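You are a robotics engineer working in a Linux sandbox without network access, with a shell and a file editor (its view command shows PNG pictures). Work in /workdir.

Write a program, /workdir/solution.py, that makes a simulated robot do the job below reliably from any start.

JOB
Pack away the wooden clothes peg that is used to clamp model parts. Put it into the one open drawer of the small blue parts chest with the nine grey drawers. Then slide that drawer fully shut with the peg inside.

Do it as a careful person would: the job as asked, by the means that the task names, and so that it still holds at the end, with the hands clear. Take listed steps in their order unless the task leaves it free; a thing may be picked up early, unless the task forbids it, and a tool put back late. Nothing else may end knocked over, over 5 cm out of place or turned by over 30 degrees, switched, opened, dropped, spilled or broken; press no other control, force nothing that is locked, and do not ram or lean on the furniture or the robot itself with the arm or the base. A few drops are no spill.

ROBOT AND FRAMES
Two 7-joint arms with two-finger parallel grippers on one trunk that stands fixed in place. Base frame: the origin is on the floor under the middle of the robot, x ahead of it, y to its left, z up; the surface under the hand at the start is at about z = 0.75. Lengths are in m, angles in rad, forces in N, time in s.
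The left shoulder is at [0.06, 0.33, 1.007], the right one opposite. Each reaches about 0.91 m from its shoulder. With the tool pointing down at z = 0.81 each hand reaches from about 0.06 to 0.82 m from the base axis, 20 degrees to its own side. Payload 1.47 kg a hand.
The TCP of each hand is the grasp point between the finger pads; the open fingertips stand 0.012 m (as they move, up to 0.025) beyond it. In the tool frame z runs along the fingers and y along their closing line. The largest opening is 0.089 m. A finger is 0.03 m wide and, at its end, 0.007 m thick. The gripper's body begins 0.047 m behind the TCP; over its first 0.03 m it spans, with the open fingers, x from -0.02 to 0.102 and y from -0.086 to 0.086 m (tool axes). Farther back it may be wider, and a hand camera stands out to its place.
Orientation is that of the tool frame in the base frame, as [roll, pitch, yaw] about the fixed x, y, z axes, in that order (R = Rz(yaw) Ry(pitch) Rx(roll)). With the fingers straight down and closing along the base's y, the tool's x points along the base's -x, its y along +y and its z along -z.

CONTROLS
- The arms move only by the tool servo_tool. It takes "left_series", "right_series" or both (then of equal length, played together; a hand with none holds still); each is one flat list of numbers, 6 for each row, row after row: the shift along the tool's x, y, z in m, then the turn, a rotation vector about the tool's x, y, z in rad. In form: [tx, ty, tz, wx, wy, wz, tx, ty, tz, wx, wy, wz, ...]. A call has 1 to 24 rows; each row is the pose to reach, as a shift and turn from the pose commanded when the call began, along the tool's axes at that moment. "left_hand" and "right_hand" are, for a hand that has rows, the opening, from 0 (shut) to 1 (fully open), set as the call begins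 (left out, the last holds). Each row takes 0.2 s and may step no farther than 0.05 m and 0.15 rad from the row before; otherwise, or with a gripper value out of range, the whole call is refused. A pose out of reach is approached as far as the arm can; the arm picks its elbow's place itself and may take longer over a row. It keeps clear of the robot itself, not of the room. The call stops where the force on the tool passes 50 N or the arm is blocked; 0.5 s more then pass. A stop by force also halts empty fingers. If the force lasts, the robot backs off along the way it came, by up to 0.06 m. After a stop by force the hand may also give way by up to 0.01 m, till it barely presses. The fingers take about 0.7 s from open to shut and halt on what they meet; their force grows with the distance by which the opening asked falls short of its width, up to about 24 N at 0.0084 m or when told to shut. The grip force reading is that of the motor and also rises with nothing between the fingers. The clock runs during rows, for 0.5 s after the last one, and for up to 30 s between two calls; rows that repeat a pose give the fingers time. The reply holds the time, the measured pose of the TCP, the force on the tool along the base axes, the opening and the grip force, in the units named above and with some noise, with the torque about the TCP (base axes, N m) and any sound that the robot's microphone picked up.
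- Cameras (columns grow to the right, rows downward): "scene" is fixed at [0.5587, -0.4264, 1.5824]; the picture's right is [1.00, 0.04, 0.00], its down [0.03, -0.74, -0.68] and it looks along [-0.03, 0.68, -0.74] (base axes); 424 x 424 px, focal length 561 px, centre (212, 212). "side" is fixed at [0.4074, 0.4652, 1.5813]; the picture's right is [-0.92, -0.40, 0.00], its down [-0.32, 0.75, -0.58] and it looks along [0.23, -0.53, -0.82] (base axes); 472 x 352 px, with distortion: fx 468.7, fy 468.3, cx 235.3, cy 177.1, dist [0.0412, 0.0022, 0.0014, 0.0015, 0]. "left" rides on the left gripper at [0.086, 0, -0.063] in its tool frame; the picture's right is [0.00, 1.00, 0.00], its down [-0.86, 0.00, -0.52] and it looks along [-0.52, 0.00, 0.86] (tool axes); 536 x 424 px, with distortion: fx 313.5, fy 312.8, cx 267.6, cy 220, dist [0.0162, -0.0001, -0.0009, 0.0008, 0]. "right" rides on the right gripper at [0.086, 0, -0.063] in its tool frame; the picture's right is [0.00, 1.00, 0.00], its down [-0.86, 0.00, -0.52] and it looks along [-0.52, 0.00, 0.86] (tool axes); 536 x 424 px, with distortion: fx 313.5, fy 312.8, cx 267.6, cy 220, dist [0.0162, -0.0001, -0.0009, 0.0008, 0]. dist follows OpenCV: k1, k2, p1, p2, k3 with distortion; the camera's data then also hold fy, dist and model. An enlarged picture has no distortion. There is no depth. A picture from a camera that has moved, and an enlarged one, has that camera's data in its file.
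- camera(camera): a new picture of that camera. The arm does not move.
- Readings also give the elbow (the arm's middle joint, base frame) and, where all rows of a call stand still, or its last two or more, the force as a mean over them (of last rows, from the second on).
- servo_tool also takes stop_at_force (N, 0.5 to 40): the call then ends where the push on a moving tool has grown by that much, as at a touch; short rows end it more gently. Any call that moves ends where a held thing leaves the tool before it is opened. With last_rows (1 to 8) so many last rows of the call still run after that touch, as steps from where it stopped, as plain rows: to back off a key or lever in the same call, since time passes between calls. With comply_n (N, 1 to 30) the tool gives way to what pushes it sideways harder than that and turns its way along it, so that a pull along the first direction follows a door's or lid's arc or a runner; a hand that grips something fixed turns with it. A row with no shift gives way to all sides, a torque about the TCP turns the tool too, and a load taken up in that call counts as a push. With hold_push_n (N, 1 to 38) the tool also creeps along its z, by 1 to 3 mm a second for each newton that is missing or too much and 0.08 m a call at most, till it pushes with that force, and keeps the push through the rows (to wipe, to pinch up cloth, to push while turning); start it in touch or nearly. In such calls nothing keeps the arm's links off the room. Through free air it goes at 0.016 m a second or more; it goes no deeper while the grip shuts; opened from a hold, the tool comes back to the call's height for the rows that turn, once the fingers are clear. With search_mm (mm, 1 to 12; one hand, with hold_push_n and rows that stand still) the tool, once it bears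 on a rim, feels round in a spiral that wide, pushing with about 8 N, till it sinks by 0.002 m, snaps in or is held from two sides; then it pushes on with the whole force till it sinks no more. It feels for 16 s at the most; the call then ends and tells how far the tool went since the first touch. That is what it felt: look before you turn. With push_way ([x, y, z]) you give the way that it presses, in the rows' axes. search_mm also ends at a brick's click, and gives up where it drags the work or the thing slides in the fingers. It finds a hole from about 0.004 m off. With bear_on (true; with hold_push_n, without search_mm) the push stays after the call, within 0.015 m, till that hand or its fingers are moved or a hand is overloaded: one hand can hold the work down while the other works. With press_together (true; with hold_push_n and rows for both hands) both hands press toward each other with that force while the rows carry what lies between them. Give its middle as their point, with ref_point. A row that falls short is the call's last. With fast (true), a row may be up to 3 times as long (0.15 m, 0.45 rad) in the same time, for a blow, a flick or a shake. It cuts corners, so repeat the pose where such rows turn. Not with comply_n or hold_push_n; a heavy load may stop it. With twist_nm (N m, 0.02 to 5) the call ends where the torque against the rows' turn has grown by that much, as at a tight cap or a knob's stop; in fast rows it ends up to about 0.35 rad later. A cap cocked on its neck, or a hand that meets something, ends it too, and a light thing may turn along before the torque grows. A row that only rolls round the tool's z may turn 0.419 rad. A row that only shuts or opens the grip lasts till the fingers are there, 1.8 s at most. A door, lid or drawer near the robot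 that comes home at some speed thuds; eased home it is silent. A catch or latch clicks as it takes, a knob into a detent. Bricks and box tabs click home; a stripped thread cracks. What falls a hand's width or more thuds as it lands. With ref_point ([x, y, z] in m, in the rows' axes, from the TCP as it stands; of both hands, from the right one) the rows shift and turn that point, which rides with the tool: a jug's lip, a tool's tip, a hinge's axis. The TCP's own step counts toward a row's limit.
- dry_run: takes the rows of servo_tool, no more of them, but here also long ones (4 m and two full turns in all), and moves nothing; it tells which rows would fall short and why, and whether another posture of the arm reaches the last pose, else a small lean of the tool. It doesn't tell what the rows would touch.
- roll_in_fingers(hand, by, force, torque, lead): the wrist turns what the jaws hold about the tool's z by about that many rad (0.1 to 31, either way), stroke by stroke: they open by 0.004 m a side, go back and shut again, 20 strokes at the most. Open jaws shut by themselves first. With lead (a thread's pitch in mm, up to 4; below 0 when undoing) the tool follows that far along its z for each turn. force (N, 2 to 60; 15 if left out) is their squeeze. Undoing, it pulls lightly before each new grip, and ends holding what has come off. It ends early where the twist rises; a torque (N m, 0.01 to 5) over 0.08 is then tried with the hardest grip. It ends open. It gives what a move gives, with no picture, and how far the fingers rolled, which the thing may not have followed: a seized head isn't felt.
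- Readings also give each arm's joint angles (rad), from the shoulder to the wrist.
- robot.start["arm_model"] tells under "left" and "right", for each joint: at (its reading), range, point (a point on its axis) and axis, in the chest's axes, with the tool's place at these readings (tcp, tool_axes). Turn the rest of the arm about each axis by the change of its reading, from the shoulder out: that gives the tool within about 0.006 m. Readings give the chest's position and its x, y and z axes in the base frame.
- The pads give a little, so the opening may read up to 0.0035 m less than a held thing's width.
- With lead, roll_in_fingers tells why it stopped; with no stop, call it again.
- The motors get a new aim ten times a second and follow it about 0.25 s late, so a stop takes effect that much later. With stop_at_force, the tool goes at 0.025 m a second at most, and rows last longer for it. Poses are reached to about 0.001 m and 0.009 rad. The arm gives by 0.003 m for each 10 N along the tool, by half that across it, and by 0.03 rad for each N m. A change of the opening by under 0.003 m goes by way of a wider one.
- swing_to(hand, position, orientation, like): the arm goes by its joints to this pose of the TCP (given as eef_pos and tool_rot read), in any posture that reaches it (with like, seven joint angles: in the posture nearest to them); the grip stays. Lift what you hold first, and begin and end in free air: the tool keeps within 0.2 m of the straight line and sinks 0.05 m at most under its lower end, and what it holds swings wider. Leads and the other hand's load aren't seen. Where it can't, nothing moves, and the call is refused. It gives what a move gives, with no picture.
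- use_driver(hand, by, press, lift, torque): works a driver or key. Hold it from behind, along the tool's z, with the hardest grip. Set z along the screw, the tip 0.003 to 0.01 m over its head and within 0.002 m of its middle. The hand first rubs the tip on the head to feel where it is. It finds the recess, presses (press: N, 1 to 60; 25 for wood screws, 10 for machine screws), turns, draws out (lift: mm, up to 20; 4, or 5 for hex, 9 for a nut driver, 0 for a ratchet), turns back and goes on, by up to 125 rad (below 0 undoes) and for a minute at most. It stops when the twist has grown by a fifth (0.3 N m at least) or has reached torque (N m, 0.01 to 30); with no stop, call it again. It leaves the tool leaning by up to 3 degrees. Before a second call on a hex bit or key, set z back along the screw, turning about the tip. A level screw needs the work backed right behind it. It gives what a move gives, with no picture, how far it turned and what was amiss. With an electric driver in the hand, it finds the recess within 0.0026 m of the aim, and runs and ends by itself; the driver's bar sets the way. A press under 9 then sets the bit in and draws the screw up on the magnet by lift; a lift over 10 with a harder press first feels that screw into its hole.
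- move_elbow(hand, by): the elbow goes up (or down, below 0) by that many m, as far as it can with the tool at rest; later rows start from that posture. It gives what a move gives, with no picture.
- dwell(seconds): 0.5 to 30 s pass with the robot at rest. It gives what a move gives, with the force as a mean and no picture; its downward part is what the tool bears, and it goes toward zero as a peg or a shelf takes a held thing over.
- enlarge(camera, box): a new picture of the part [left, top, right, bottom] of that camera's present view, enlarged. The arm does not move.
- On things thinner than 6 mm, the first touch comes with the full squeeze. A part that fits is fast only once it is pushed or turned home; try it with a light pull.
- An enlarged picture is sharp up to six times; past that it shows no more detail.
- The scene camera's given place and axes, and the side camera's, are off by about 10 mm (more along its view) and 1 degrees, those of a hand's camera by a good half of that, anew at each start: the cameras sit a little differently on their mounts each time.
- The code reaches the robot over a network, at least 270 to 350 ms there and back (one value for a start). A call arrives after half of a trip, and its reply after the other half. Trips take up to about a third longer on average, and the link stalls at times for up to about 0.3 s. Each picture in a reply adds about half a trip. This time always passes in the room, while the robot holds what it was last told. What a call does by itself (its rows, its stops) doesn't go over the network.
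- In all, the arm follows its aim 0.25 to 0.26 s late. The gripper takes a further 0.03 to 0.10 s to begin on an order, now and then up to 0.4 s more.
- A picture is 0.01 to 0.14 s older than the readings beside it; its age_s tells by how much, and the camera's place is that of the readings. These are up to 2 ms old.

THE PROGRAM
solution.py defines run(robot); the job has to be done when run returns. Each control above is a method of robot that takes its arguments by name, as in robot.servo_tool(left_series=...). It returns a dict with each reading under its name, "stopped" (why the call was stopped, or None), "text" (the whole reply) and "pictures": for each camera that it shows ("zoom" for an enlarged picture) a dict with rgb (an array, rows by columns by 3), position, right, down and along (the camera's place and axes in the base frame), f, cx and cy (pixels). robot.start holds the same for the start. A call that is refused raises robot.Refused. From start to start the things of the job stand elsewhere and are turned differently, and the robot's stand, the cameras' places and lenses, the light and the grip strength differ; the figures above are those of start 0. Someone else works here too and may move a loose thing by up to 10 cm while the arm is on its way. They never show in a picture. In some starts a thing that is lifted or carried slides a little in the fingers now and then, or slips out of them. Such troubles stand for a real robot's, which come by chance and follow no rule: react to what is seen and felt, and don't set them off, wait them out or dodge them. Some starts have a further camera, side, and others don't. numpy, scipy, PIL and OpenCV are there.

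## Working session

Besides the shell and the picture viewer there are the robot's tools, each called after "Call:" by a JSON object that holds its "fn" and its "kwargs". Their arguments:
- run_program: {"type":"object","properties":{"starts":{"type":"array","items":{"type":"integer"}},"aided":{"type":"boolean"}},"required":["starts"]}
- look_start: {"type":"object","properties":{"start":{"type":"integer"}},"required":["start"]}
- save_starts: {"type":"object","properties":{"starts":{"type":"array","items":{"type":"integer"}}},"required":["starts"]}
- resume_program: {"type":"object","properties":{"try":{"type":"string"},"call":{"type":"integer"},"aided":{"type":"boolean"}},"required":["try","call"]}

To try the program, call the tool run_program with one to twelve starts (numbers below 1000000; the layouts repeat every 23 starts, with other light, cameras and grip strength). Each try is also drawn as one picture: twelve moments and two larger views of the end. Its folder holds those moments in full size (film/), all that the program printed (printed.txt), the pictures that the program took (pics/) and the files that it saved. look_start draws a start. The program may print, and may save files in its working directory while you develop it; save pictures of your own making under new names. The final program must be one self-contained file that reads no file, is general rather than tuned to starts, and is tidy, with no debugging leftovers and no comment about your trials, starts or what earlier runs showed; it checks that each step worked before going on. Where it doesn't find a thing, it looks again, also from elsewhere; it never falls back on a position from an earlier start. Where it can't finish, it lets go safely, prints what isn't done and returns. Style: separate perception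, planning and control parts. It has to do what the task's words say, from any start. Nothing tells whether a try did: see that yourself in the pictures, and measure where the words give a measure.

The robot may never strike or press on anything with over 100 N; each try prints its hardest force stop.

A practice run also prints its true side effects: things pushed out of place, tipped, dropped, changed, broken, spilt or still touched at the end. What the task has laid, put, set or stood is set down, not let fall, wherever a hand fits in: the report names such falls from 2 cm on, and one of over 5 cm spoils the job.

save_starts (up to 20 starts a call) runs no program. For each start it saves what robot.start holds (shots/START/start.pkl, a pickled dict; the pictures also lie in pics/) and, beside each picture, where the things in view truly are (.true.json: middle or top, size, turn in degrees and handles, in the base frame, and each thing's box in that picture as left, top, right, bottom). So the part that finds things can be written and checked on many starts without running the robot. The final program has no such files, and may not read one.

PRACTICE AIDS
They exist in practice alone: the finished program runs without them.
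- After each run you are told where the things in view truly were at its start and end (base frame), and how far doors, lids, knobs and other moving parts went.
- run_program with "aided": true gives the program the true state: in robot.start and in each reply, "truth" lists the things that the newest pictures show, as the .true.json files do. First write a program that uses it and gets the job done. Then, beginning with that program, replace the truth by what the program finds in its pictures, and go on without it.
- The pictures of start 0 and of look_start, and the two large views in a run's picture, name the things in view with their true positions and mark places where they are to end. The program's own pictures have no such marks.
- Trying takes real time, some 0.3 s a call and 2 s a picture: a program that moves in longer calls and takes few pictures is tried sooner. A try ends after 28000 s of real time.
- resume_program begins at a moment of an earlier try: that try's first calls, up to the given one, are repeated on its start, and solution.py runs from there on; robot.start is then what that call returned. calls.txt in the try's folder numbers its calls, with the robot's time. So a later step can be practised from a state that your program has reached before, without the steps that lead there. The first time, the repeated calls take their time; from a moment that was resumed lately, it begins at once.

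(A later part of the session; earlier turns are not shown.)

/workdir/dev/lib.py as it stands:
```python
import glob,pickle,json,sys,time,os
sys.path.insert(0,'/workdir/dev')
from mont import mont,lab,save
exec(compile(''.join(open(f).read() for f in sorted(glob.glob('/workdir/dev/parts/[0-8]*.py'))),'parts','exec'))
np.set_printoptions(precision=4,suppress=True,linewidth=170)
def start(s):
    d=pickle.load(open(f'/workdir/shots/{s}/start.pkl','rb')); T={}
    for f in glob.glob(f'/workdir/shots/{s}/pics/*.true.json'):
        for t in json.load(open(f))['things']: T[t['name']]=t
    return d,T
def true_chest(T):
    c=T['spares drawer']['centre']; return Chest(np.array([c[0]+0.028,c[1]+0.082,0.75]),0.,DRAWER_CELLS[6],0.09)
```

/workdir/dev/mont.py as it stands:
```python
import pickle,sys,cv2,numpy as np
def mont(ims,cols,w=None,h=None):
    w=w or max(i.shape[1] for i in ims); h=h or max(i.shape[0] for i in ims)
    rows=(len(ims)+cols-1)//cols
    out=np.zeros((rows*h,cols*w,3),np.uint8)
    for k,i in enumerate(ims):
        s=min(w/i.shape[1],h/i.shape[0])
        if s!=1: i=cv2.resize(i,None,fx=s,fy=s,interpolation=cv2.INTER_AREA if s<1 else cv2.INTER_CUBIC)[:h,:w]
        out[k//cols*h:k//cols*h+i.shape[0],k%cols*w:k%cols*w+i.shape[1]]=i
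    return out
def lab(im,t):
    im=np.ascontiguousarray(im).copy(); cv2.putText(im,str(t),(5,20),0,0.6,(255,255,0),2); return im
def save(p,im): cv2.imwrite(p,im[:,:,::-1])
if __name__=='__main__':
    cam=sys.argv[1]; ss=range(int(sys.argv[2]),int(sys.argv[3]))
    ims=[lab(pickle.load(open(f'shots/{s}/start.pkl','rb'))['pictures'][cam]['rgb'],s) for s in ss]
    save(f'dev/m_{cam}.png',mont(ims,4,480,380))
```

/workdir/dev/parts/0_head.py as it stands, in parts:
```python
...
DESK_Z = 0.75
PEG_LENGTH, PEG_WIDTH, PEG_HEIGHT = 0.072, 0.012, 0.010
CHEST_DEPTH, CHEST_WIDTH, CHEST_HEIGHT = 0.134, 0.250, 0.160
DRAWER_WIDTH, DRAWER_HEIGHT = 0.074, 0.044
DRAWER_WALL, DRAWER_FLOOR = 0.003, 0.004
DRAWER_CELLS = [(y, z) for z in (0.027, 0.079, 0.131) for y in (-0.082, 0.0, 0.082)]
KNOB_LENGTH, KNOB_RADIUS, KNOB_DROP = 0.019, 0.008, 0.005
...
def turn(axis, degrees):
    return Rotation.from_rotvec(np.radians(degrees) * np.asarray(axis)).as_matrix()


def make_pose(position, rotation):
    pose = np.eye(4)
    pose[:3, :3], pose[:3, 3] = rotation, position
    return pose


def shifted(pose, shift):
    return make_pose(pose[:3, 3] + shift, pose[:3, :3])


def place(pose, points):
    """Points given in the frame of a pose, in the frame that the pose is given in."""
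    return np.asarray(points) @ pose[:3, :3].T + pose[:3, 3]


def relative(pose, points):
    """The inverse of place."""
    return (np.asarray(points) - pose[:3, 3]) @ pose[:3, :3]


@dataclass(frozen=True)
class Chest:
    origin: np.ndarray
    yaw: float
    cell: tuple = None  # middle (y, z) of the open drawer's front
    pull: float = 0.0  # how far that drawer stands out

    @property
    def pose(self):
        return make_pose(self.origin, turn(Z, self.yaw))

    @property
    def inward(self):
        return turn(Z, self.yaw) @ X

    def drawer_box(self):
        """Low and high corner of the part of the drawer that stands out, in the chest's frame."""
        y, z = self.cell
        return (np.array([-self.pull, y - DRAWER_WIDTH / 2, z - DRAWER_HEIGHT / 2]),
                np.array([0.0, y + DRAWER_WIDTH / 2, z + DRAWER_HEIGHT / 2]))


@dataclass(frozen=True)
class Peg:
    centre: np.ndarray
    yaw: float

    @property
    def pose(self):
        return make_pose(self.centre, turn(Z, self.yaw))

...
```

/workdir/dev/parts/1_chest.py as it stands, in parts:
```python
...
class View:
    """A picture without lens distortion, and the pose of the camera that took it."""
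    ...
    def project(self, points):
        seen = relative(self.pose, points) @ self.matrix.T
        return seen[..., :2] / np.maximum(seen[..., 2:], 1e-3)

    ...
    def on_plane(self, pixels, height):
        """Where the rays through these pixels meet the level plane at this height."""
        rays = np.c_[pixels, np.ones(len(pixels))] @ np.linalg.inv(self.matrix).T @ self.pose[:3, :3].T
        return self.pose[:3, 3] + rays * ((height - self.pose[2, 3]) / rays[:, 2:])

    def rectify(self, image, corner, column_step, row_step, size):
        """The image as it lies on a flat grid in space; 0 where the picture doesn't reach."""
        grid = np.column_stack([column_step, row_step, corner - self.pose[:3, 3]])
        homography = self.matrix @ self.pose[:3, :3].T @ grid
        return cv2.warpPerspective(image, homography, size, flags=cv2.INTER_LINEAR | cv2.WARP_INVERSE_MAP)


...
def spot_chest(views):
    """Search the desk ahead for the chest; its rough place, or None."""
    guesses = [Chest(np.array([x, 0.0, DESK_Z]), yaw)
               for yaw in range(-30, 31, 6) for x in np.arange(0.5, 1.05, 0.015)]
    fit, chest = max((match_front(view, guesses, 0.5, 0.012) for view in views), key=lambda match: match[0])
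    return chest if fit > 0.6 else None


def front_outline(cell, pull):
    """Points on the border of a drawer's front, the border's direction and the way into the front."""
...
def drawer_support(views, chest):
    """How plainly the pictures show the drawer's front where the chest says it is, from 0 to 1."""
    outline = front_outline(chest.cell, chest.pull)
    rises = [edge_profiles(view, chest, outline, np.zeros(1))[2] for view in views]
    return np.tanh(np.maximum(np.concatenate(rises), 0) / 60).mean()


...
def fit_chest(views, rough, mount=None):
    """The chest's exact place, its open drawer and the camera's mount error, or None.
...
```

Call:
{"fn": "run_program", "kwargs": {"starts": [9,18], "aided": true}}

```text
start 9: the program ran to its end; ended at 23 s after 18 calls; force stops 0; side effects: none; picture: runs/009_start9/film.png
truly, at the start (base frame, m): clothes peg middle [0.677, -0.116, 0.755], turned 58.0 degrees; spares drawer middle [0.821, 0.013, 0.873], slid to 0.09 (shut 0.0, open 0.09)
truly, at the end (base frame, m): clothes peg middle [0.677, -0.116, 0.755], turned 58.0 degrees; spares drawer middle [0.821, 0.013, 0.873], slid to 0.09 (shut 0.0, open 0.09); model altar middle [0.615, -0.21, 0.766], turned -118.0 degrees; model tower middle [0.705, -0.195, 0.788], turned -90.0 degrees; model barrel middle [0.578, -0.312, 0.77], turned -90.0 degrees; model wall middle [0.675, -0.288, 0.77], turned -66.0 degrees; work mat middle [0.645, -0.29, 0.751], turned -90.0 degrees; bottle cap middle [0.863, -0.097, 0.814], turned -74.0 degrees; bottle cap middle [0.863, -0.144, 0.814], turned -71.0 degrees; model crate middle [0.6, -0.385, 0.767], turned -78.0 degrees; bottle cap middle [0.863, -0.188, 0.814], turned -94.0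 degrees; sun yellow paint bottle middle [0.863, -0.097, 0.79], turned -74.0 degrees; deep blue paint bottle middle [0.863, -0.144, 0.79], turned -71.0 degrees; model pillar middle [0.71, -0.375, 0.779], turned -65.0 degrees; bottle cap middle [0.863, -0.236, 0.814], turned -88.0 degrees; coal black paint bottle middle [0.863, -0.188, 0.79], turned -94.0 degrees
truly, parts that move: spares drawer slides from 0 (shut) to 90 (open) mm: 90 at the start, 90 to 90 on the way, 90 at the end; planks drawer slides from 0 (shut) to 90 (open) mm: 0 at the start, 0 to 0 on the way, 0 at the end; shields drawer slides from 0 (shut) to 90 (open) mm: 0 at the start, 0 to 0 on the way, 0 at the end; mixing balls drawer slides from 0 (shut) to 90 (open) mm: 0 at the start, 0 to 0 on the way, 0 at the end; spare caps drawer slides from 0 (shut) to 90 (open) mm: 0 at the start, 0 to 0 on the way, 0 at the end; cork rocks drawer slides from 0 (shut) to 90 (open) mm: 0 at the start, 0 to 0 on the way, 0 at the end; large bases drawer slides from 0 (shut) to 90 (open) mm: 0 at the start, 0 to 0 on the way, 0 at the end; small bases drawer slides from 0 (shut) to 90 (open) mm: 0 at the start, 0 to 0 on the way, 0 at the end
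left go [0.3  0.42 1.05] err [-0.0002  0.0019  0.0009] 0.001 None [0.7, -1.063, -0.607, 2.396, -0.527, 1.702, -2.843] [-0.0994, 0.4995, 1.185] [0.4, 0.9, -0.2] 2.7 []
right go [0.638 0.07  1.124] err [-0.0001 -0.0002  0.0014] 0.003 None [0.761, 0.766, -0.501, 0.62, 0.454, 1.501, -2.344] [0.2487, -0.1841, 1.1848] [0.0, 0.5, -0.3] 6.3 []
right go [0.641 0.1   0.991] err [ 0.0004 -0.0002 -0.0017] 0.007 None [1.309, 0.59, -0.756, 1.681, 0.527, 0.314, -1.962] [0.1468, -0.15, 1.2297] [-0.2, 0.2, 0.4] 9.2 []
right go [0.672 0.046 0.918] err [-0.0006  0.      0.0001] 0.007 None [0.771, 0.56, -0.187, 1.845, 0.374, -0.084, -2.759] [0.2099, -0.1975, 1.2297] [-0.1, -0.7, -0.5] 12.0 []
right go [0.663 0.007 1.025] err [ 0.0014  0.0026 -0.0006] 0.005 None [0.595, 0.449, -0.094, 1.431, 0.003, 0.845, -3.058] [0.207, -0.2357, 1.2479] [-0.7, 0.4, 0.5] 14.9 []
right go [ 0.613 -0.116  0.943] err [-0.0014 -0.0002 -0.0015] 0.007 None [0.55, 0.311, -0.18, 1.773, -0.01, 0.897, -2.758] [0.1825, -0.2675, 1.2708] [0.6, -1.1, 0.5] 17.4 []
right go [ 0.613 -0.156  0.943] err [-0.002   0.0002  0.0002] 0.004 None [0.499, 0.265, -0.192, 1.829, -0.003, 0.887, -2.819] [0.1788, -0.2787, 1.2778] [0.2, -0.2, -0.2] 19.3 []
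right go [ 0.573 -0.116  0.953] err [ 0.0015 -0.0005  0.0014] 0.004 None [0.565, 0.188, -0.159, 1.895, -0.049, 0.902, -2.698] [0.152, -0.2784, 1.2865] [0.2, 1.0, 0.2] 21.4 []
{'stopped': None, 'text': 'every row is in reach', 'every row is in reach': '', 'pictures': {}}
{'stopped': None, 'text': 'right hand would fall short: row 1 (row 1: the arm is stretched; short by 0.204 m and 0.157 rad; no clear posture reaches the last pose from here)', 'right hand would fall short': 'row 1 (row 1: the arm is stretched; short by 0.204 m and 0.157 rad; no clear posture reaches the last pose from here)', 'pictures': {}}
{'stopped': None, 'text': 'right hand would fall short: row 1 (row 1: joint 7 at its end (1 is at the shoulder); short by 0.048 m and 0.384 rad; another posture of the arm reaches the last pose)', 'right hand would fall short': 'row 1 (row 1: joint 7 at its end (1 is at the shoulder); short by 0.048 m and 0.384 rad; another posture of the arm reaches the last pose)', 'pictures': {}}
dict_keys(['at', 'range', 'point', 'axis', 'slides', 'tcp', 'tool_axes'])

start 18: the program ran to its end; ended at 23 s after 18 calls; force stops 0; side effects: none; picture: runs/009_start18/film.png
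truly, at the start (base frame, m): clothes peg middle [0.58, -0.067, 0.755], turned 63.0 degrees; spares drawer middle [0.771, 0.063, 0.873], slid to 0.09 (shut 0.0, open 0.09); masking tape middle [0.786, -0.183, 1.222], turned -94.0 degrees; kitchen roll middle [0.787, -0.014, 1.325], turned -77.0 degrees; spray can middle [0.766, 0.259, 1.299], turned -102.0 degrees
truly, at the end (base frame, m): clothes peg middle [0.58, -0.067, 0.755], turned 63.0 degrees; spares drawer middle [0.771, 0.063, 0.873], slid to 0.09 (shut 0.0, open 0.09); model altar middle [0.565, -0.16, 0.766], turned -118.0 degrees; model tower middle [0.655, -0.145, 0.788], turned -90.0 degrees; model barrel middle [0.528, -0.262, 0.77], turned -90.0 degrees; work mat middle [0.595, -0.24, 0.751], turned -90.0 degrees; model wall middle [0.625, -0.238, 0.77], turned -66.0 degrees; model crate middle [0.55, -0.335, 0.767], turned -78.0 degrees; model pillar middle [0.66, -0.325, 0.779], turned -65.0 degrees; bottle cap middle [0.813, -0.046, 0.814], turned -74.0 degrees; bottle cap middle [0.813, -0.094, 0.814], turned -71.0 degrees; bottle cap middle [0.813, -0.138, 0.814], turned -94.0 degrees; sun yellow paint bottle middle [0.813, -0.046, 0.79], turned -74.0 degrees; deep blue paint bottle middle [0.813, -0.094, 0.79], turned -71.0 degrees; bottle cap middle [0.813, -0.186, 0.814], turned -88.0 degrees; coal black paint bottle middle [0.813, -0.138, 0.79], turned -94.0 degrees
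truly, parts that move: spares drawer slides from 0 (shut) to 90 (open) mm: 90 at the start, 90 to 90 on the way, 90 at the end; planks drawer slides from 0 (shut) to 90 (open) mm: 0 at the start, 0 to 0 on the way, 0 at the end; shields drawer slides from 0 (shut) to 90 (open) mm: 0 at the start, 0 to 0 on the way, 0 at the end; mixing balls drawer slides from 0 (shut) to 90 (open) mm: 0 at the start, 0 to 0 on the way, 0 at the end; spare caps drawer slides from 0 (shut) to 90 (open) mm: 0 at the start, 0 to 0 on the way, 0 at the end; cork rocks drawer slides from 0 (shut) to 90 (open) mm: 0 at the start, 0 to 0 on the way, 0 at the end; large bases drawer slides from 0 (shut) to 90 (open) mm: 0 at the start, 0 to 0 on the way, 0 at the end; small bases drawer slides from 0 (shut) to 90 (open) mm: 0 at the start, 0 to 0 on the way, 0 at the end
left go [0.3  0.42 1.05] err [ 0.0008 -0.0006  0.0008] 0.001 None [0.689, -1.052, -0.6, 2.4, -0.517, 1.689, -2.848] [-0.1016, 0.501, 1.19] [0.1, 0.4, 0.6] 2.7 []
right go [0.588 0.12  1.124] err [-0.0011 -0.0002  0.0008] 0.003 None [0.763, 0.618, -0.131, 0.833, 0.119, 1.375, -2.159] [0.2182, -0.1863, 1.2173] [-0.5, -0.8, 0.8] 5.7 []
right go [0.591 0.15  0.991] err [-0.0003  0.0003 -0.0008] 0.003 None [1.147, 0.468, -0.45, 1.723, -0.164, 0.291, -1.358] [0.1514, -0.1835, 1.2489] [0.5, 0.4, -0.7] 8.6 []
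right go [0.622 0.096 0.918] err [ 0.0002  0.     -0.0001] 0.003 None [0.955, 0.538, -0.396, 1.883, -0.482, -0.075, -1.84] [0.1872, -0.1831, 1.2357] [0.2, 0.3, 1.0] 11.5 []
right go [0.613 0.057 1.025] err [ 0.0016  0.     -0.0005] 0.003 None [0.401, 0.4, 0.283, 1.51, -0.257, 0.846, -2.801] [0.2012, -0.2544, 1.2583] [0.0, -0.8, -0.9] 14.3 []
right go [ 0.516 -0.067  0.943] err [-0.0006  0.0002  0.    ] 0.003 None [0.333, 0.106, 0.23, 2.03, -0.157, 0.864, -2.489] [0.1329, -0.2939, 1.2943] [-0.8, -0.9, -1.2] 17.0 []
right go [ 0.516 -0.107  0.943] err [-0.0002 -0.0001  0.0002] 0.005 None [0.286, 0.042, 0.201, 2.11, -0.124, 0.838, -2.583] [0.1193, -0.3027, 1.2971] [0.0, -0.3, -0.1] 19.1 []
right go [ 0.476 -0.067  0.953] err [-0.0003 -0.0001  0.0007] 0.008 None [0.342, -0.012, 0.257, 2.136, -0.119, 0.878, -2.468] [0.1007, -0.3027, 1.3002] [-0.3, 0.5, -0.9] 21.2 []
{'stopped': None, 'text': 'every row is in reach', 'every row is in reach': '', 'pictures': {}}
{'stopped': None, 'text': 'right hand would fall short: row 1 (row 1: the arm is stretched; short by 0.198 m and 0.122 rad; no clear posture reaches the last pose from here)', 'right hand would fall short': 'row 1 (row 1: the arm is stretched; short by 0.198 m and 0.122 rad; no clear posture reaches the last pose from here)', 'pictures': {}}
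{'stopped': None, 'text': 'right hand would fall short: row 1 (row 1: joint 7 at its end (1 is at the shoulder); short by 0.033 m and 0.314 rad; another posture of the arm reaches the last pose)', 'right hand would fall short': 'row 1 (row 1: joint 7 at its end (1 is at the shoulder); short by 0.033 m and 0.314 rad; another posture of the arm reaches the last pose)', 'pictures': {}}
dict_keys(['at', 'range', 'point', 'axis', 'slides', 'tcp', 'tool_axes'])
```

```bash
cd /workdir; cat > dev/parts/3_clutter.py <<'E'
# ---- Other things on the desk --------------------------------------------------------

def map_clutter(views):
    """Points on things that stand on the desk, by stereo from views a few centimetres apart.

    Level planes are swept from near the camera to far below it. A pixel belongs to the plane on
    which the views agree, and counts if that one fits far better than any near the desk or below."""
    def window(image):
        return cv2.blur(image, (9, 9))

    def texture(view):
        grey = np.log(cv2.GaussianBlur(view.grey, (0, 0), 1.0) + 20)
        return grey - cv2.GaussianBlur(grey, (0, 0), 4.0)

    first, images = views[0], [texture(view) for view in views]
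    eye, size = first.pose[:3, 3], first.grey.shape[::-1]
    rays = first.pose[:3, :3] @ np.linalg.inv(first.matrix)
    heights = eye[2] - 1 / np.arange(0.01, 10.0, 0.08)
    energy = window(images[0] ** 2) + 0.01 ** 2
    fits = np.ones((len(heights), *first.grey.shape), np.float32)
    for view, image in zip(views[1:], images[1:]):
        for fit, height in zip(fits, heights):
            parallax = np.outer(eye - view.pose[:3, 3], rays[2]) / (height - eye[2])
            seen = cv2.warpPerspective(image, view.matrix @ view.pose[:3, :3].T @ (rays + parallax), size,
                                       flags=cv2.INTER_LINEAR | cv2.WARP_INVERSE_MAP)
            np.minimum(fit, window(images[0] * seen) / np.sqrt(energy * (window(seen ** 2) + 0.01 ** 2)), out=fit)
    best, level = fits.max(axis=0), heights[fits.argmax(axis=0)]
    flat = fits[heights < DESK_Z + PEG_HEIGHT + 0.004].max(axis=0)
    raised = (best > 0.85) & (1 - best < 0.4 * (1 - flat))
    rows, columns = np.nonzero(cv2.erode(raised.astype(np.uint8), np.ones((3, 3))))
    points = first.on_plane(np.c_[columns, rows], level[rows, columns, None])
    cells, counts = np.unique(np.round(points / 0.005), axis=0, return_counts=True)
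    cells = cells * 0.005
    support = np.array([counts[near].sum() for near in cKDTree(cells).query_ball_point(cells, 0.012)])
    return cells[support > 40]


E
cat > dev/t.py <<'E'
from lib import *
ims=[]
def plan(pts,T,ch):
    im=np.zeros((500,500,3),np.uint8); f=lambda p:(int((0.35-p[1])*600),int((0.95-p[0])*600))
    for t in T: cv2.circle(im,f(t['centre']),int(max(t['size'][:2])*300) if 'model' in t['name'] else 2,(90,90,90),1)
    for p in pts[np.argsort(pts[:,2])]: cv2.circle(im,f(p),1,cv2.applyColorMap(np.uint8([[min(255,(p[2]-0.75)/0.16*255)]]),cv2.COLORMAP_JET)[0,0,::-1].tolist(),-1)
    return im
for s in (9,18):
    d,T=start(s); tc=true_chest(T); L=pickle.load(open(f'/workdir/runs/009_start{s}/log.pkl','rb'))
    rough=spot_chest([View(d['pictures'][c]) for c in ('left','right')])
    ch,m=fit_chest([View(e['pic']) for e in L if e['tag'].startswith('survey')],rough); print(((ch.origin-tc.origin)*1000).round(1),ch.pull,m)
    V=[View(e['pic'],m) for e in L if e['tag'].startswith('scan')]
    t=time.time(); pts=map_clutter(V); print(len(pts),time.time()-t)
    im=V[0].rgb.astype(np.uint8).copy()
    for p,q in zip(pts,V[0].project(pts)): cv2.circle(im,tuple(q.astype(int).tolist()),1,cv2.applyColorMap(np.uint8([[min(255,(p[2]-0.75)/0.16*255)]]),cv2.COLORMAP_JET)[0,0,::-1].tolist(),-1)
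    ims+=[V[0].rgb.astype(np.uint8),im,plan(pts,L[-1]['reply']['truth'],ch)]
save('dev/a.png',mont(ims,3,600,500))
E
python3 dev/t.py
```

```text
[ 0.5 -0.3 -0.6] 0.09 [-0.0062 -0.0061 -0.0034  0.0075 -0.0043 -0.0001]
2692 1.5854895114898682
[ 2.6  0.3 -0.3] 0.09 [ 0.0005  0.001  -0.0005 -0.0027 -0.0042  0.0015]
3251 1.8522937297821045
```

View /workdir/dev/a.png

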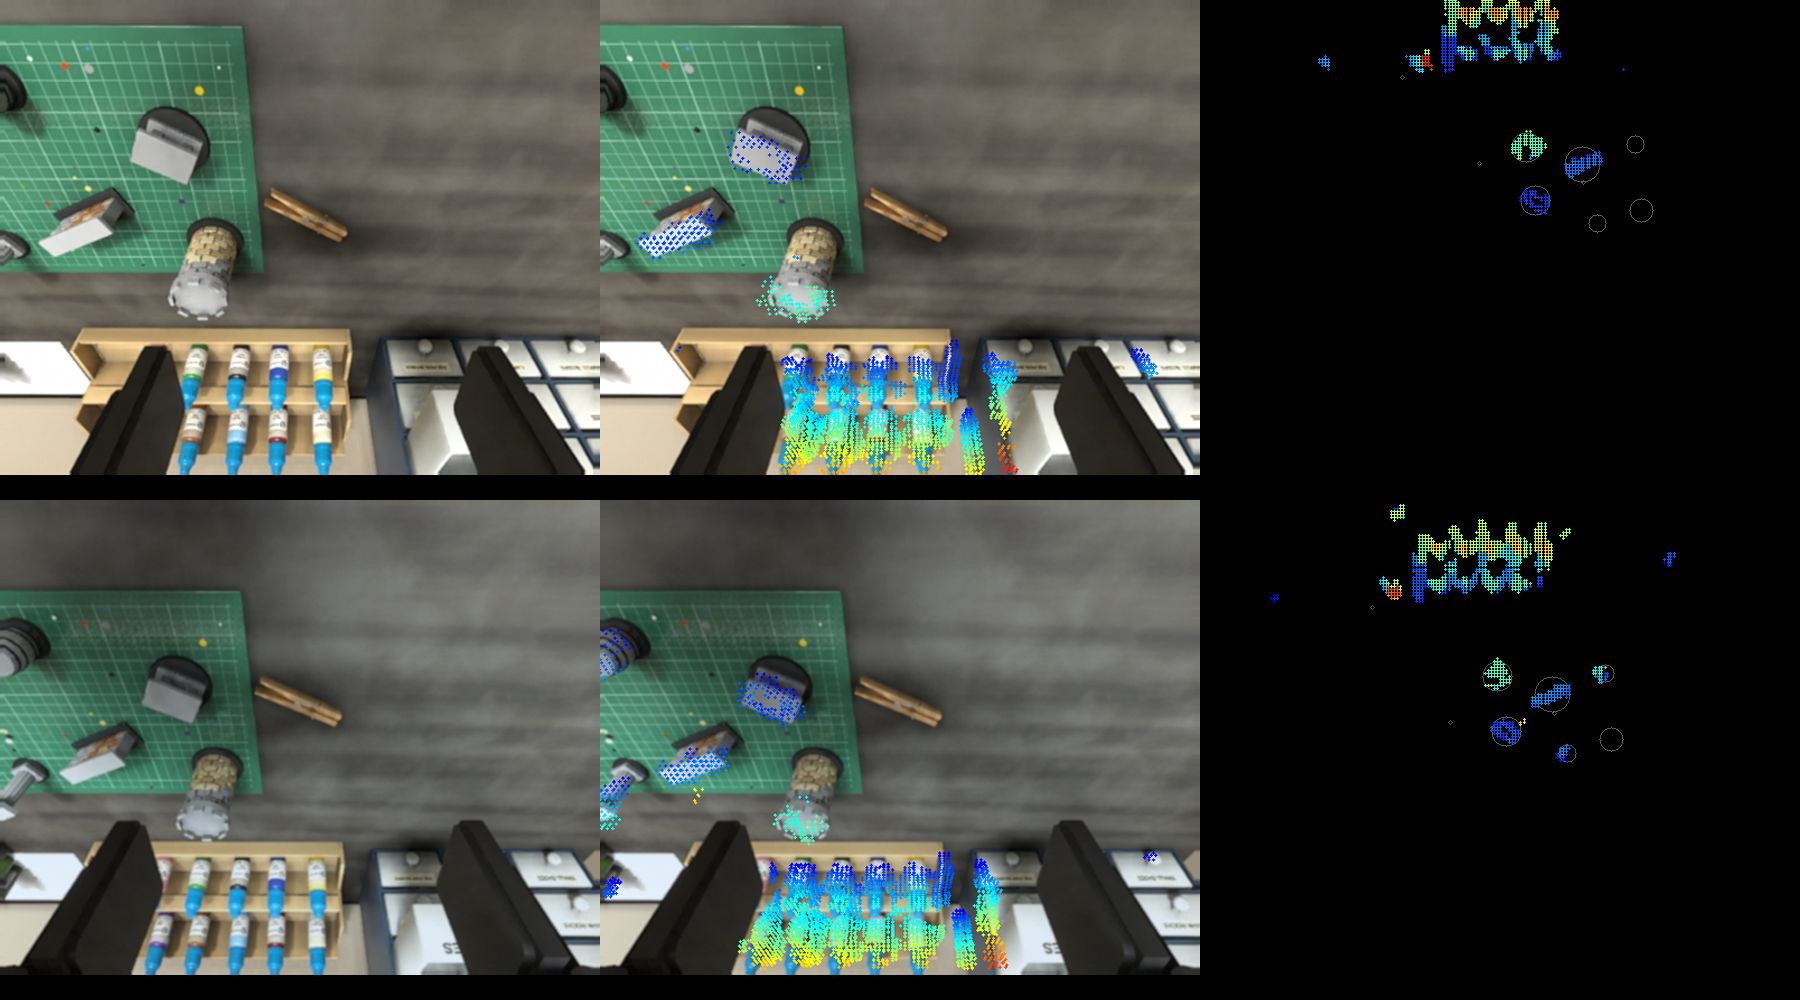

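```bash
cd /workdir; ls runs/009_start9 runs/009_start9/pics | head -40; cat runs/009_start9/pics/$(ls runs/009_start9/pics | grep json | tail -1) | head -c 600; echo; head -5 runs/009_start9/calls.txt | cut -c1-200; cat > dev/t.py <<'E'
from lib import *
for s,ch,m in pickle.load(open('dev/cal007.pkl','rb')):
    ch=Chest(**ch); o=[]
    D={e['tag']:e for e in pickle.load(open(f'/workdir/runs/007_start{s}/log.pkl','rb'))}
    for tag in ('survey0','staged','back','shut'):
        v=View(D[tag]['pic'],m); t=time.time(); r=fit_chest([v],ch,m)
        o.append(tag+' '+('None' if r is None else '%s %.1f %.1f %.2f'%(((r[0].origin-ch.origin)*1000).round(1),r[0].yaw-ch.yaw,r[0].pull*1000,drawer_support([v],r[0]))))
    print(s,*o,round(time.time()-t,1),sep=' | ')
E
python3 dev/t.py
```

```text
runs/009_start9:
calls.txt
film
film.png
log.pkl
pics
printed.txt
solution.py

runs/009_start9/pics:
000_left.json
000_left.png
000_right.json
000_right.png
000_scene.json
000_scene.png
000_side.json
000_side.png
004_right.json
004_right.png
006_right.json
006_right.png
009_right.json
009_right.png
011_right.json
011_right.png
014_right.json
014_right.png
016_right.json
016_right.png
018_right.json
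018_right.png
{"position": [0.477, -0.117, 1.0016], "right": [0.0027, 1.0, 0.0018], "down": [0.7544, -0.0032, 0.6565], "along": [0.6565, -0.0004, -0.7544], "f": 313.5, "cx": 267.6, "cy": 220.0, "fy": 312.8, "dist": [0.0162, -0.0001, -0.0009, 0.0008, 0], "model": "radial", "age_s": 0.084}
1 2.7 s servo_tool
2 6.3 s servo_tool
3 6.6 s camera
4 9.2 s servo_tool
5 9.5 s camera
2 | survey0 [-0.5 -0.3  0.3] -0.0 89.5 0.70 | staged [ 0.4  0.1 -0.1] 0.1 89.5 0.29 | back [ 0.   0.2 -0.2] 0.1 90.0 0.51 | shut [ 1.   0.3 -0.2] 0.3 -4.0 0.56 | 0.4
5 | survey0 [-0.9 -0.2  0.7] -0.1 89.5 0.66 | staged [ 0.6  0.4 -0. ] 0.2 92.0 0.30 | back [-0.1  0.2 -0.2] 0.1 90.0 0.61 | shut [ 1.3  0.2 -0.2] 0.6 -4.0 0.57 | 0.5
6 | survey0 [-0.5 -0.4  0.3] -0.1 89.0 0.75 | staged [ 0.7  0.2 -0.3] 0.1 91.5 0.30 | back [ 0.  -0.2 -0.3] -0.0 90.0 0.65 | shut [ 0.9 -0.1 -0.3] 0.3 -4.0 0.66 | 0.4
8 | survey0 [-0.3  0.1  0.2] -0.0 89.5 0.67 | staged [0.1 0.4 0.1] -0.1 91.0 0.26 | back [0.1 0.5 0.1] 0.3 91.0 0.65 | shut [0.6 0.3 0.1] 0.4 -4.0 0.59 | 0.6
11 | survey0 [-0.7 -0.3  0.3] -0.2 89.0 0.80 | staged [ 0.3  0.5 -0.1] 0.1 89.0 0.38 | back [0.1 0.6 0. ] -0.1 89.5 0.47 | shut [0.5 0.5 0.2] 0.3 -4.0 0.55 | 0.5
14 | survey0 [-0.5  0.   0.3] -0.0 90.0 0.64 | staged [0.8 0.  0.1] 0.2 89.5 0.34 | back [ 0.1  0.3 -0. ] 0.4 91.0 0.62 | shut [ 0.8 -0.3  0.2] 0.5 -3.0 0.53 | 0.6
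16 | survey0 [-0.  -0.2 -0.1] 0.1 89.5 0.78 | staged [ 1.6  0.7 -0.5] 0.1 87.5 0.27 | back [ 0.7  0.7 -0.3] 0.3 90.0 0.64 | shut [ 1.2  0.7 -0.3] 0.3 -4.0 0.51 | 0.7
19 | survey0 [-0.1 -0.1  0.1] 0.1 90.0 0.65 | staged [-0.3  0.1  0.6] 0.0 89.5 0.31 | back [-0.4  0.7 -0.1] 0.0 90.0 0.68 | shut [ 0.3  0.2 -0.1] 0.3 -4.0 0.65 | 0.7
```

```bash
cd /workdir; cat > dev/t.py <<'E'
from lib import *
ims=[]
for s,ch,m in pickle.load(open('dev/cal007.pkl','rb'))[:2]:
    ch=Chest(**ch); o=[]
    D={e['tag']:e for e in pickle.load(open(f'/workdir/runs/007_start{s}/log.pkl','rb'))}
    v=View(D['shut']['pic'],m); c,_=fit_chest([v],ch,m)
    print([round(drawer_support([v],replace(c,pull=p/1000)),2) for p in range(-8,8)])
    im=cv2.resize(v.rgb.astype(np.uint8),None,fx=2,fy=2,interpolation=cv2.INTER_CUBIC)
    for cell in DRAWER_CELLS:
        for q in v.project(place(c.pose,front_outline(cell,0)[0])): cv2.circle(im,tuple((q*2+0.5).round().astype(int).tolist()),1,(255,0,0),-1)
    ims.append(im[200:,150:])
save('dev/a.png',mont(ims,2))
E
python3 dev/t.py
```

```text
[np.float32(0.58), np.float32(0.58), np.float32(0.57), np.float32(0.57), np.float32(0.56), np.float32(0.55), np.float32(0.53), np.float32(0.52), np.float32(0.51), np.float32(0.5), np.float32(0.49), np.float32(0.48), np.float32(0.46), np.float32(0.44), np.float32(0.43), np.float32(0.4)]
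[np.float32(0.55), np.float32(0.56), np.float32(0.57), np.float32(0.57), np.float32(0.57), np.float32(0.57), np.float32(0.56), np.float32(0.56), np.float32(0.55), np.float32(0.54), np.float32(0.53), np.float32(0.52), np.float32(0.49), np.float32(0.45), np.float32(0.4), np.float32(0.34)]
```

View /workdir/dev/a.png

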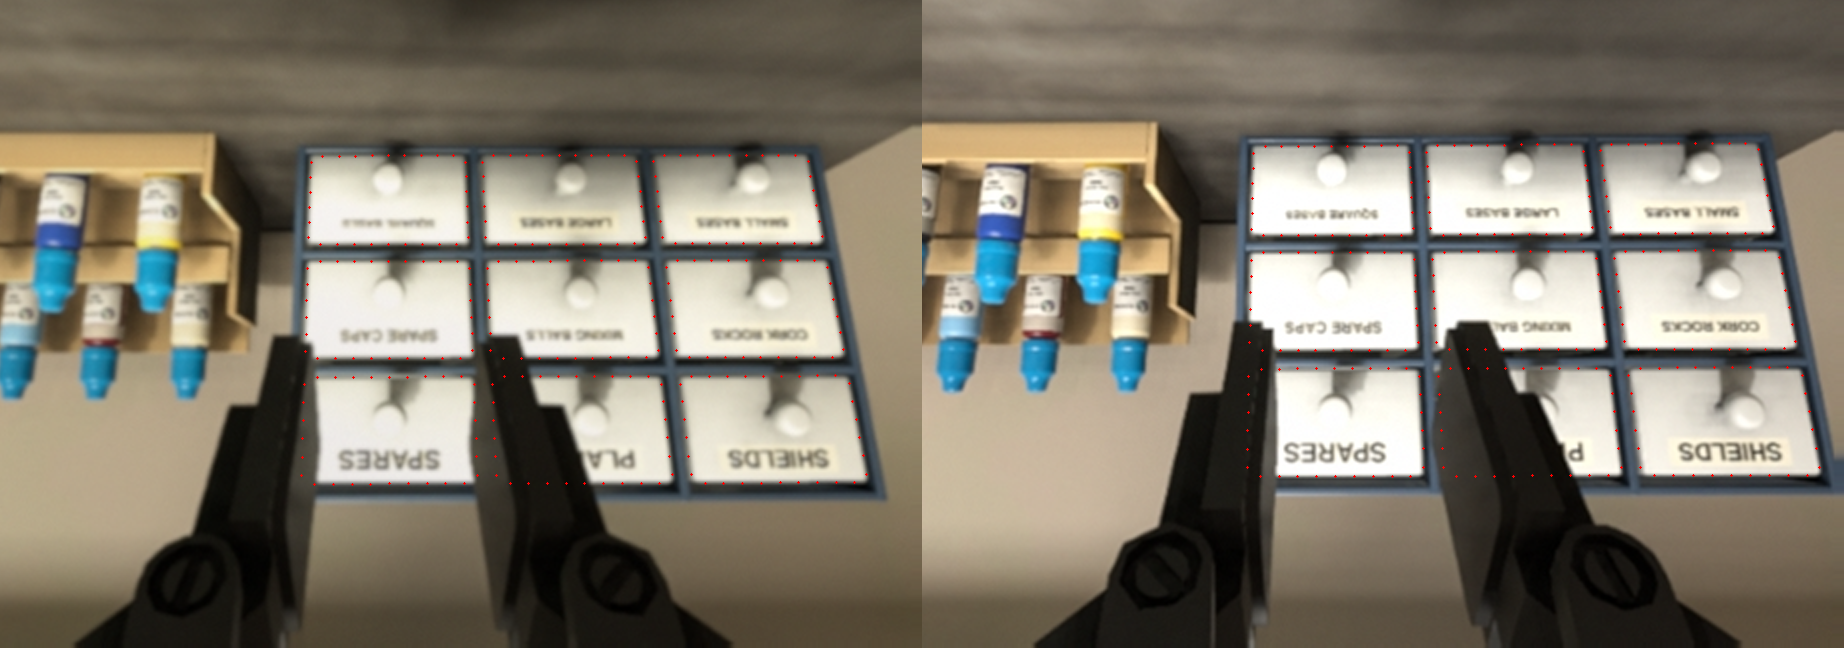

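```bash
cd /workdir; cat > dev/parts/2_peg.py <<'E'
# ---- The peg -------------------------------------------------------------------------

def woodiness(view):
    """High where the picture is warm and light like bare wood."""
    red, _, blue = cv2.split(np.log(view.rgb + 12))
    return 1.7 * red - blue


def spot_bars(view, chest):
    """Bars of the peg's size before the chest that are woodier than all around them, plainest first."""
    step, count = 0.002, 600
    wood, middle = woodiness(view), place(chest.pose, [-0.3, -0.1, PEG_HEIGHT / 2])
    found = []
    for yaw in range(0, 180, 10):
        along, across = (turn(Z, yaw) * step).T[:2]
        corner = middle - count / 2 * (along + across)
        cells = cv2.blur(view.rectify(wood, corner, along, across, (count, count)), (11, 5))

        def cell(column, row):
            return np.roll(cells, (-row, -column), axis=(0, 1))

        steps = [cell(third, 0) - cell(third, side) for third in (-12, 0, 12) for side in (-8, 8)]
        steps += [cell(12 * end, 0) - cell(27 * end, 0) for end in (-1, 1)]
        contrast = np.min(steps, axis=0) * np.mean(steps, axis=0).clip(0, 1)
        peaks = (contrast > 0.015) & (contrast >= cv2.dilate(contrast, np.ones((21, 21))))
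        found += [(contrast[row, column], Peg(corner + column * along + row * across, yaw))
                  for row, column in np.argwhere(peaks)]
    bars = []
    for _, bar in sorted(found, key=lambda item: -item[0]):
        if relative(chest.pose, bar.centre)[0] < 0 and all(bar.distance(other) > 0.03 for other in bars):
            bars.append(bar)
    return bars


def outline_mask(view, points):
    """The pixels within the outline of these points."""
    hull = cv2.convexHull(view.project(points).clip(-2000, 2000).round().astype(np.int32))
    return cv2.fillConvexPoly(np.zeros(view.grey.shape, np.uint8), hull, 1) > 0


def measure_peg(view, rough):
    """Fit the peg's outline to the woody patch near its rough place; None if that is no whole peg."""
    wood = cv2.GaussianBlur(woodiness(view), (0, 0), 0.8)
    inner, near, around = (outline_mask(view, rough.corners(grown)) for grown in (0.0, 0.012, 0.02))
    if inner.sum() < 60 or not (around & ~near).any():
        return None
    peg_level, desk_level = np.percentile(wood[inner], 80), np.percentile(wood[around & ~near], 70)
    woody = around & (wood > 0.45 * peg_level + 0.55 * desk_level)
    _, labels, stats, _ = cv2.connectedComponentsWithStats(woody.astype(np.uint8))
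    parts = [label for label in np.unique(labels[inner & woody]) if stats[label, cv2.CC_STAT_AREA] > 0.03 * inner.sum()]
    if peg_level - desk_level < 0.15 or not parts:
        return None
    angles = np.linspace(0, 2 * np.pi, 72, endpoint=False)
    ways = np.array([np.cos(angles), np.sin(angles)])
    extents = (np.argwhere(np.isin(labels, parts))[:, ::-1] @ ways).max(axis=0) + 0.5

    def unpack(values):
        return Peg(np.r_[values[:2], rough.centre[2]], values[2])

    def misfit(values):
        return (view.project(unpack(values).corners()) @ ways).max(axis=0) - extents

    fit = least_squares(misfit, np.r_[rough.centre[:2], rough.yaw], loss="soft_l1", x_scale=[1e-3, 1e-3, 1])
    pixel_size = np.linalg.norm(rough.centre - view.pose[:3, 3]) / view.matrix[0, 0]
    return unpack(fit.x) if abs(fit.fun).max() * pixel_size < 0.0055 else None


def spot_pegs(view, chest):
    """All that looks like the peg lying on the desk, the likeliest first."""
    return [peg for peg in (measure_peg(view, bar) for bar in spot_bars(view, chest)) if peg]


def peg_shows_in_drawer(view, chest):
    """Whether a good part of the peg's area shows as a warm patch through the grey drawer's top."""
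    low, high = chest.drawer_box()
    top = box_corners(np.r_[low[:2] + DRAWER_WALL, high[2]], high - [0, DRAWER_WALL, 0])
    red, _, blue = cv2.split(np.log(cv2.GaussianBlur(view.rgb, (0, 0), 1.0) + 12))
    warmth = (red - blue)[outline_mask(view, place(chest.pose, top))]
    whole = outline_mask(view, Peg(chest.drawer_floor(), chest.yaw).corners()).sum()
    return warmth.size > 0 and (warmth > np.median(warmth) + 0.15).sum() > 0.15 * whole


E
python3 - <<'E'
p='/workdir/dev/parts/0_head.py'; s=open(p).read()
s=s.replace('''@dataclass(frozen=True)
class Chest:''','''def box_corners(low, high):
    return np.array(list(itertools.product(*zip(low, high))))


@dataclass(frozen=True)
class Chest:''')
s=s.replace('''DRAWER_HEIGHT / 2]))


@dataclass(frozen=True)
class Peg:''','''DRAWER_HEIGHT / 2]))

    def drawer_floor(self):
        """The middle of the open part of the drawer's floor, in the base frame."""
        y, z = self.cell
        return place(self.pose, [(DRAWER_WALL - self.pull) / 2, y, z - DRAWER_HEIGHT / 2 + DRAWER_FLOOR])


@dataclass(frozen=True)
class Peg:''')
i=s.index("    @property\n    def pose(self):\n        return make_pose(self.centre")
s=s[:i]+'''    @property
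    def axis(self):
        return turn(Z, self.yaw) @ X

    def corners(self, grown=0.0):
        half = np.array([PEG_LENGTH / 2 + grown, PEG_WIDTH / 2 + grown, PEG_HEIGHT / 2])
        return place(make_pose(self.centre, turn(Z, self.yaw)), box_corners(-half, half))

    def distance(self, other):
        return np.linalg.norm(self.centre - other.centre)


'''
open(p,'w').write(s)
E
cat > dev/parts/4_plan.py <<'E'
# ======================================================================================
# Planning
# ======================================================================================

# ---- The hand ------------------------------------------------------------------------

FULL_OPENING, PAD_HALF_WIDTH = 0.089, 0.016
SHOULDER = np.array([0.06, 0.33, 1.007])
CAMERA_PLACE, CAMERA_DIP = np.array([0.086, 0.0, -0.063]), 59.0
HAND_BODY = [((-0.030, -0.052, -0.100), (0.030, 0.052, -0.047)),  # palm
             ((-0.040, -0.052, -0.155), (0.040, 0.052, -0.100)),  # drive
             ((-0.058, -0.025, -0.120), (0.000, 0.025, -0.083)),  # connector
             ((0.000, -0.016, -0.130), (0.110, 0.016, -0.068)),  # camera
             ((-0.043, -0.043, -0.300), (0.043, 0.043, -0.155))]  # wrist


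def finger_reach(opening):
    """How far the fingertips stand beyond the TCP."""
    return np.interp(opening, [0.03, 0.06, FULL_OPENING], [0.025, 0.021, 0.012])


def hand_shape(opening, load=()):
    """The hand, and a load given as points, as boxes in the tool frame: [box, low or high, axis]."""
    half, tip = opening / 2, finger_reach(opening)
    finger = np.array([((-PAD_HALF_WIDTH, half, -0.015), (PAD_HALF_WIDTH, half + 0.007, tip)),
                       ((-0.009, half, -0.025), (0.009, half + 0.014, tip - 0.008)),
                       ((-0.012, half, -0.047), (0.012, half + 0.033, -0.018)),
                       ((-0.012, half, -0.060), (0.012, min(half + 0.054, 0.088), -0.032))])
    held = [(point - 0.004, point + 0.004) for point in load]
    return np.array([*finger, *np.sort(finger * [1, -1, 1], axis=1), *HAND_BODY, *held])


def hand_rotation(heading, lean):
    """Fingers down, closing across the heading, their tips leaning along it; the camera behind."""
    return turn(Z, heading) @ turn(Y, -lean) @ np.diag([-1.0, 1.0, -1.0])


def tip_pose(spot, heading, lean, opening):
    """The pose that puts the lowest edge of the pads at a spot."""
    rotation = hand_rotation(heading, lean)
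    return make_pose(spot - rotation @ [np.sign(lean) * PAD_HALF_WIDTH, 0, finger_reach(opening)], rotation)


def bearing(side, point):
    """The heading from a shoulder to a point; side is 1 for the left arm and -1 for the right."""
    return np.degrees(np.arctan2(point[1] - side * SHOULDER[1], point[0] - SHOULDER[0]))


def difference(start, goal):
    """The shift and rotation vector from one pose to another, in the axes of the first."""
    change = np.linalg.inv(start) @ goal
    return np.r_[change[:3, 3], Rotation.from_matrix(change[:3, :3]).as_rotvec()]


def line(start, goal, step=0.01):
    """Poses after the start up to the goal, at most a step, or a turn to match, apart."""
    shift, spin = np.split(difference(start, goal), 2)
    count = max(1, int(np.ceil(max(np.linalg.norm(shift), np.linalg.norm(spin) / 3.2) / step)))
    return [start @ make_pose(shift * part, Rotation.from_rotvec(spin * part).as_matrix())
            for part in np.arange(1, count + 1) / count]


# ---- Keeping clear -------------------------------------------------------------------

SHELF_OVERHANG, SHELF_HEIGHT = 0.095, 0.44  # of the shelf over the chest, in the chest's frame
SAFE_HEIGHT, MARGIN = 0.10, 0.006


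def box_surface(low, high, spacing=0.006):
    grid = np.stack(np.meshgrid(*(np.linspace(a, b, int((b - a) / spacing) + 2) for a, b in zip(low, high))), -1)
    return grid[(np.isclose(grid, low) | np.isclose(grid, high)).any(axis=-1)]


def furniture_points(chest):
    """Points all over the chest, its knobs, its open drawer and the shelf."""
    parts = [box_surface([0, -CHEST_WIDTH / 2, 0], [CHEST_DEPTH, CHEST_WIDTH / 2, CHEST_HEIGHT]),
             box_surface([-SHELF_OVERHANG, -0.5, SHELF_HEIGHT], [0, 0.2, SHELF_HEIGHT + 0.02], 0.02)]
    for cell in DRAWER_CELLS:
        foot = np.array([-chest.pull if cell == chest.cell else 0, cell[0], cell[1] - KNOB_DROP])
        parts.append(box_surface(foot - [KNOB_LENGTH, KNOB_RADIUS, KNOB_RADIUS], foot + [0, KNOB_RADIUS, KNOB_RADIUS]))
    if chest.cell and chest.pull > 0:
        parts.append(box_surface(*chest.drawer_box()))
    return place(chest.pose, np.concatenate(parts))


def clutter_columns(tops, chest):
    """Points from the desk up to those seen points that aren't on the furniture."""
    tops = tops[cKDTree(furniture_points(chest)).query(tops)[0] > 0.015]
    columns = np.concatenate([tops - drop * Z for drop in np.arange(0, 0.2, 0.005)])
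    return np.unique(np.round(columns[columns[:, 2] > DESK_Z] / 0.005), axis=0) * 0.005


class Room:
    """What the hand keeps clear of. The open is the air high over the desk and well before the chest."""

    def __init__(self, chest, clutter):
        self.chest = chest
        self.points = np.concatenate([furniture_points(chest), clutter])

    def clearance(self, poses, shape):
        """The least gap, up to 0.03, between the room and a hand of this shape in any of the poses."""
        least = 0.03
        for pose in poses:
            points = relative(pose, self.points)
            near = ((points > shape.min(axis=(0, 1)) - least) & (points < shape.max(axis=(0, 1)) + least)).all(axis=1)
            gaps = np.maximum(shape[:, 0] - points[near, None], points[near, None] - shape[:, 1]).clip(min=0)
            least = np.linalg.norm(gaps, axis=2).min(initial=least)
        return least

    def shift_to_open(self, pose, shape):
        """The shifts, back and up, that take the hand into the open."""
        corners = relative(self.chest.pose, place(pose, np.concatenate([box_corners(*box) for box in shape])))
        ahead = corners[:, 0].max() + max(self.chest.pull + KNOB_LENGTH, SHELF_OVERHANG + 0.02) + 0.02
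        return -max(ahead, 0) * self.chest.inward, max(SAFE_HEIGHT - corners[:, 2].min(), 0) * Z

    def in_the_open(self, pose, shape):
        return shifted(pose, sum(self.shift_to_open(pose, shape)))

    def way_out(self, pose, shape):
        """The clearest way from a pose into the open: (its clearance, its corner, its end)."""
        back, up = self.shift_to_open(pose, shape)
        end = shifted(pose, back + up)
        corners = [shifted(pose, shift) for shift in (up, (back + up) / 2, up / 3, back + up / 3, back)]
        clearances = [self.clearance(line(pose, corner) + line(corner, end), shape) for corner in corners]
        return max(clearances), corners[np.argmax(clearances)], end

    def way_in(self, start, goal, shape):
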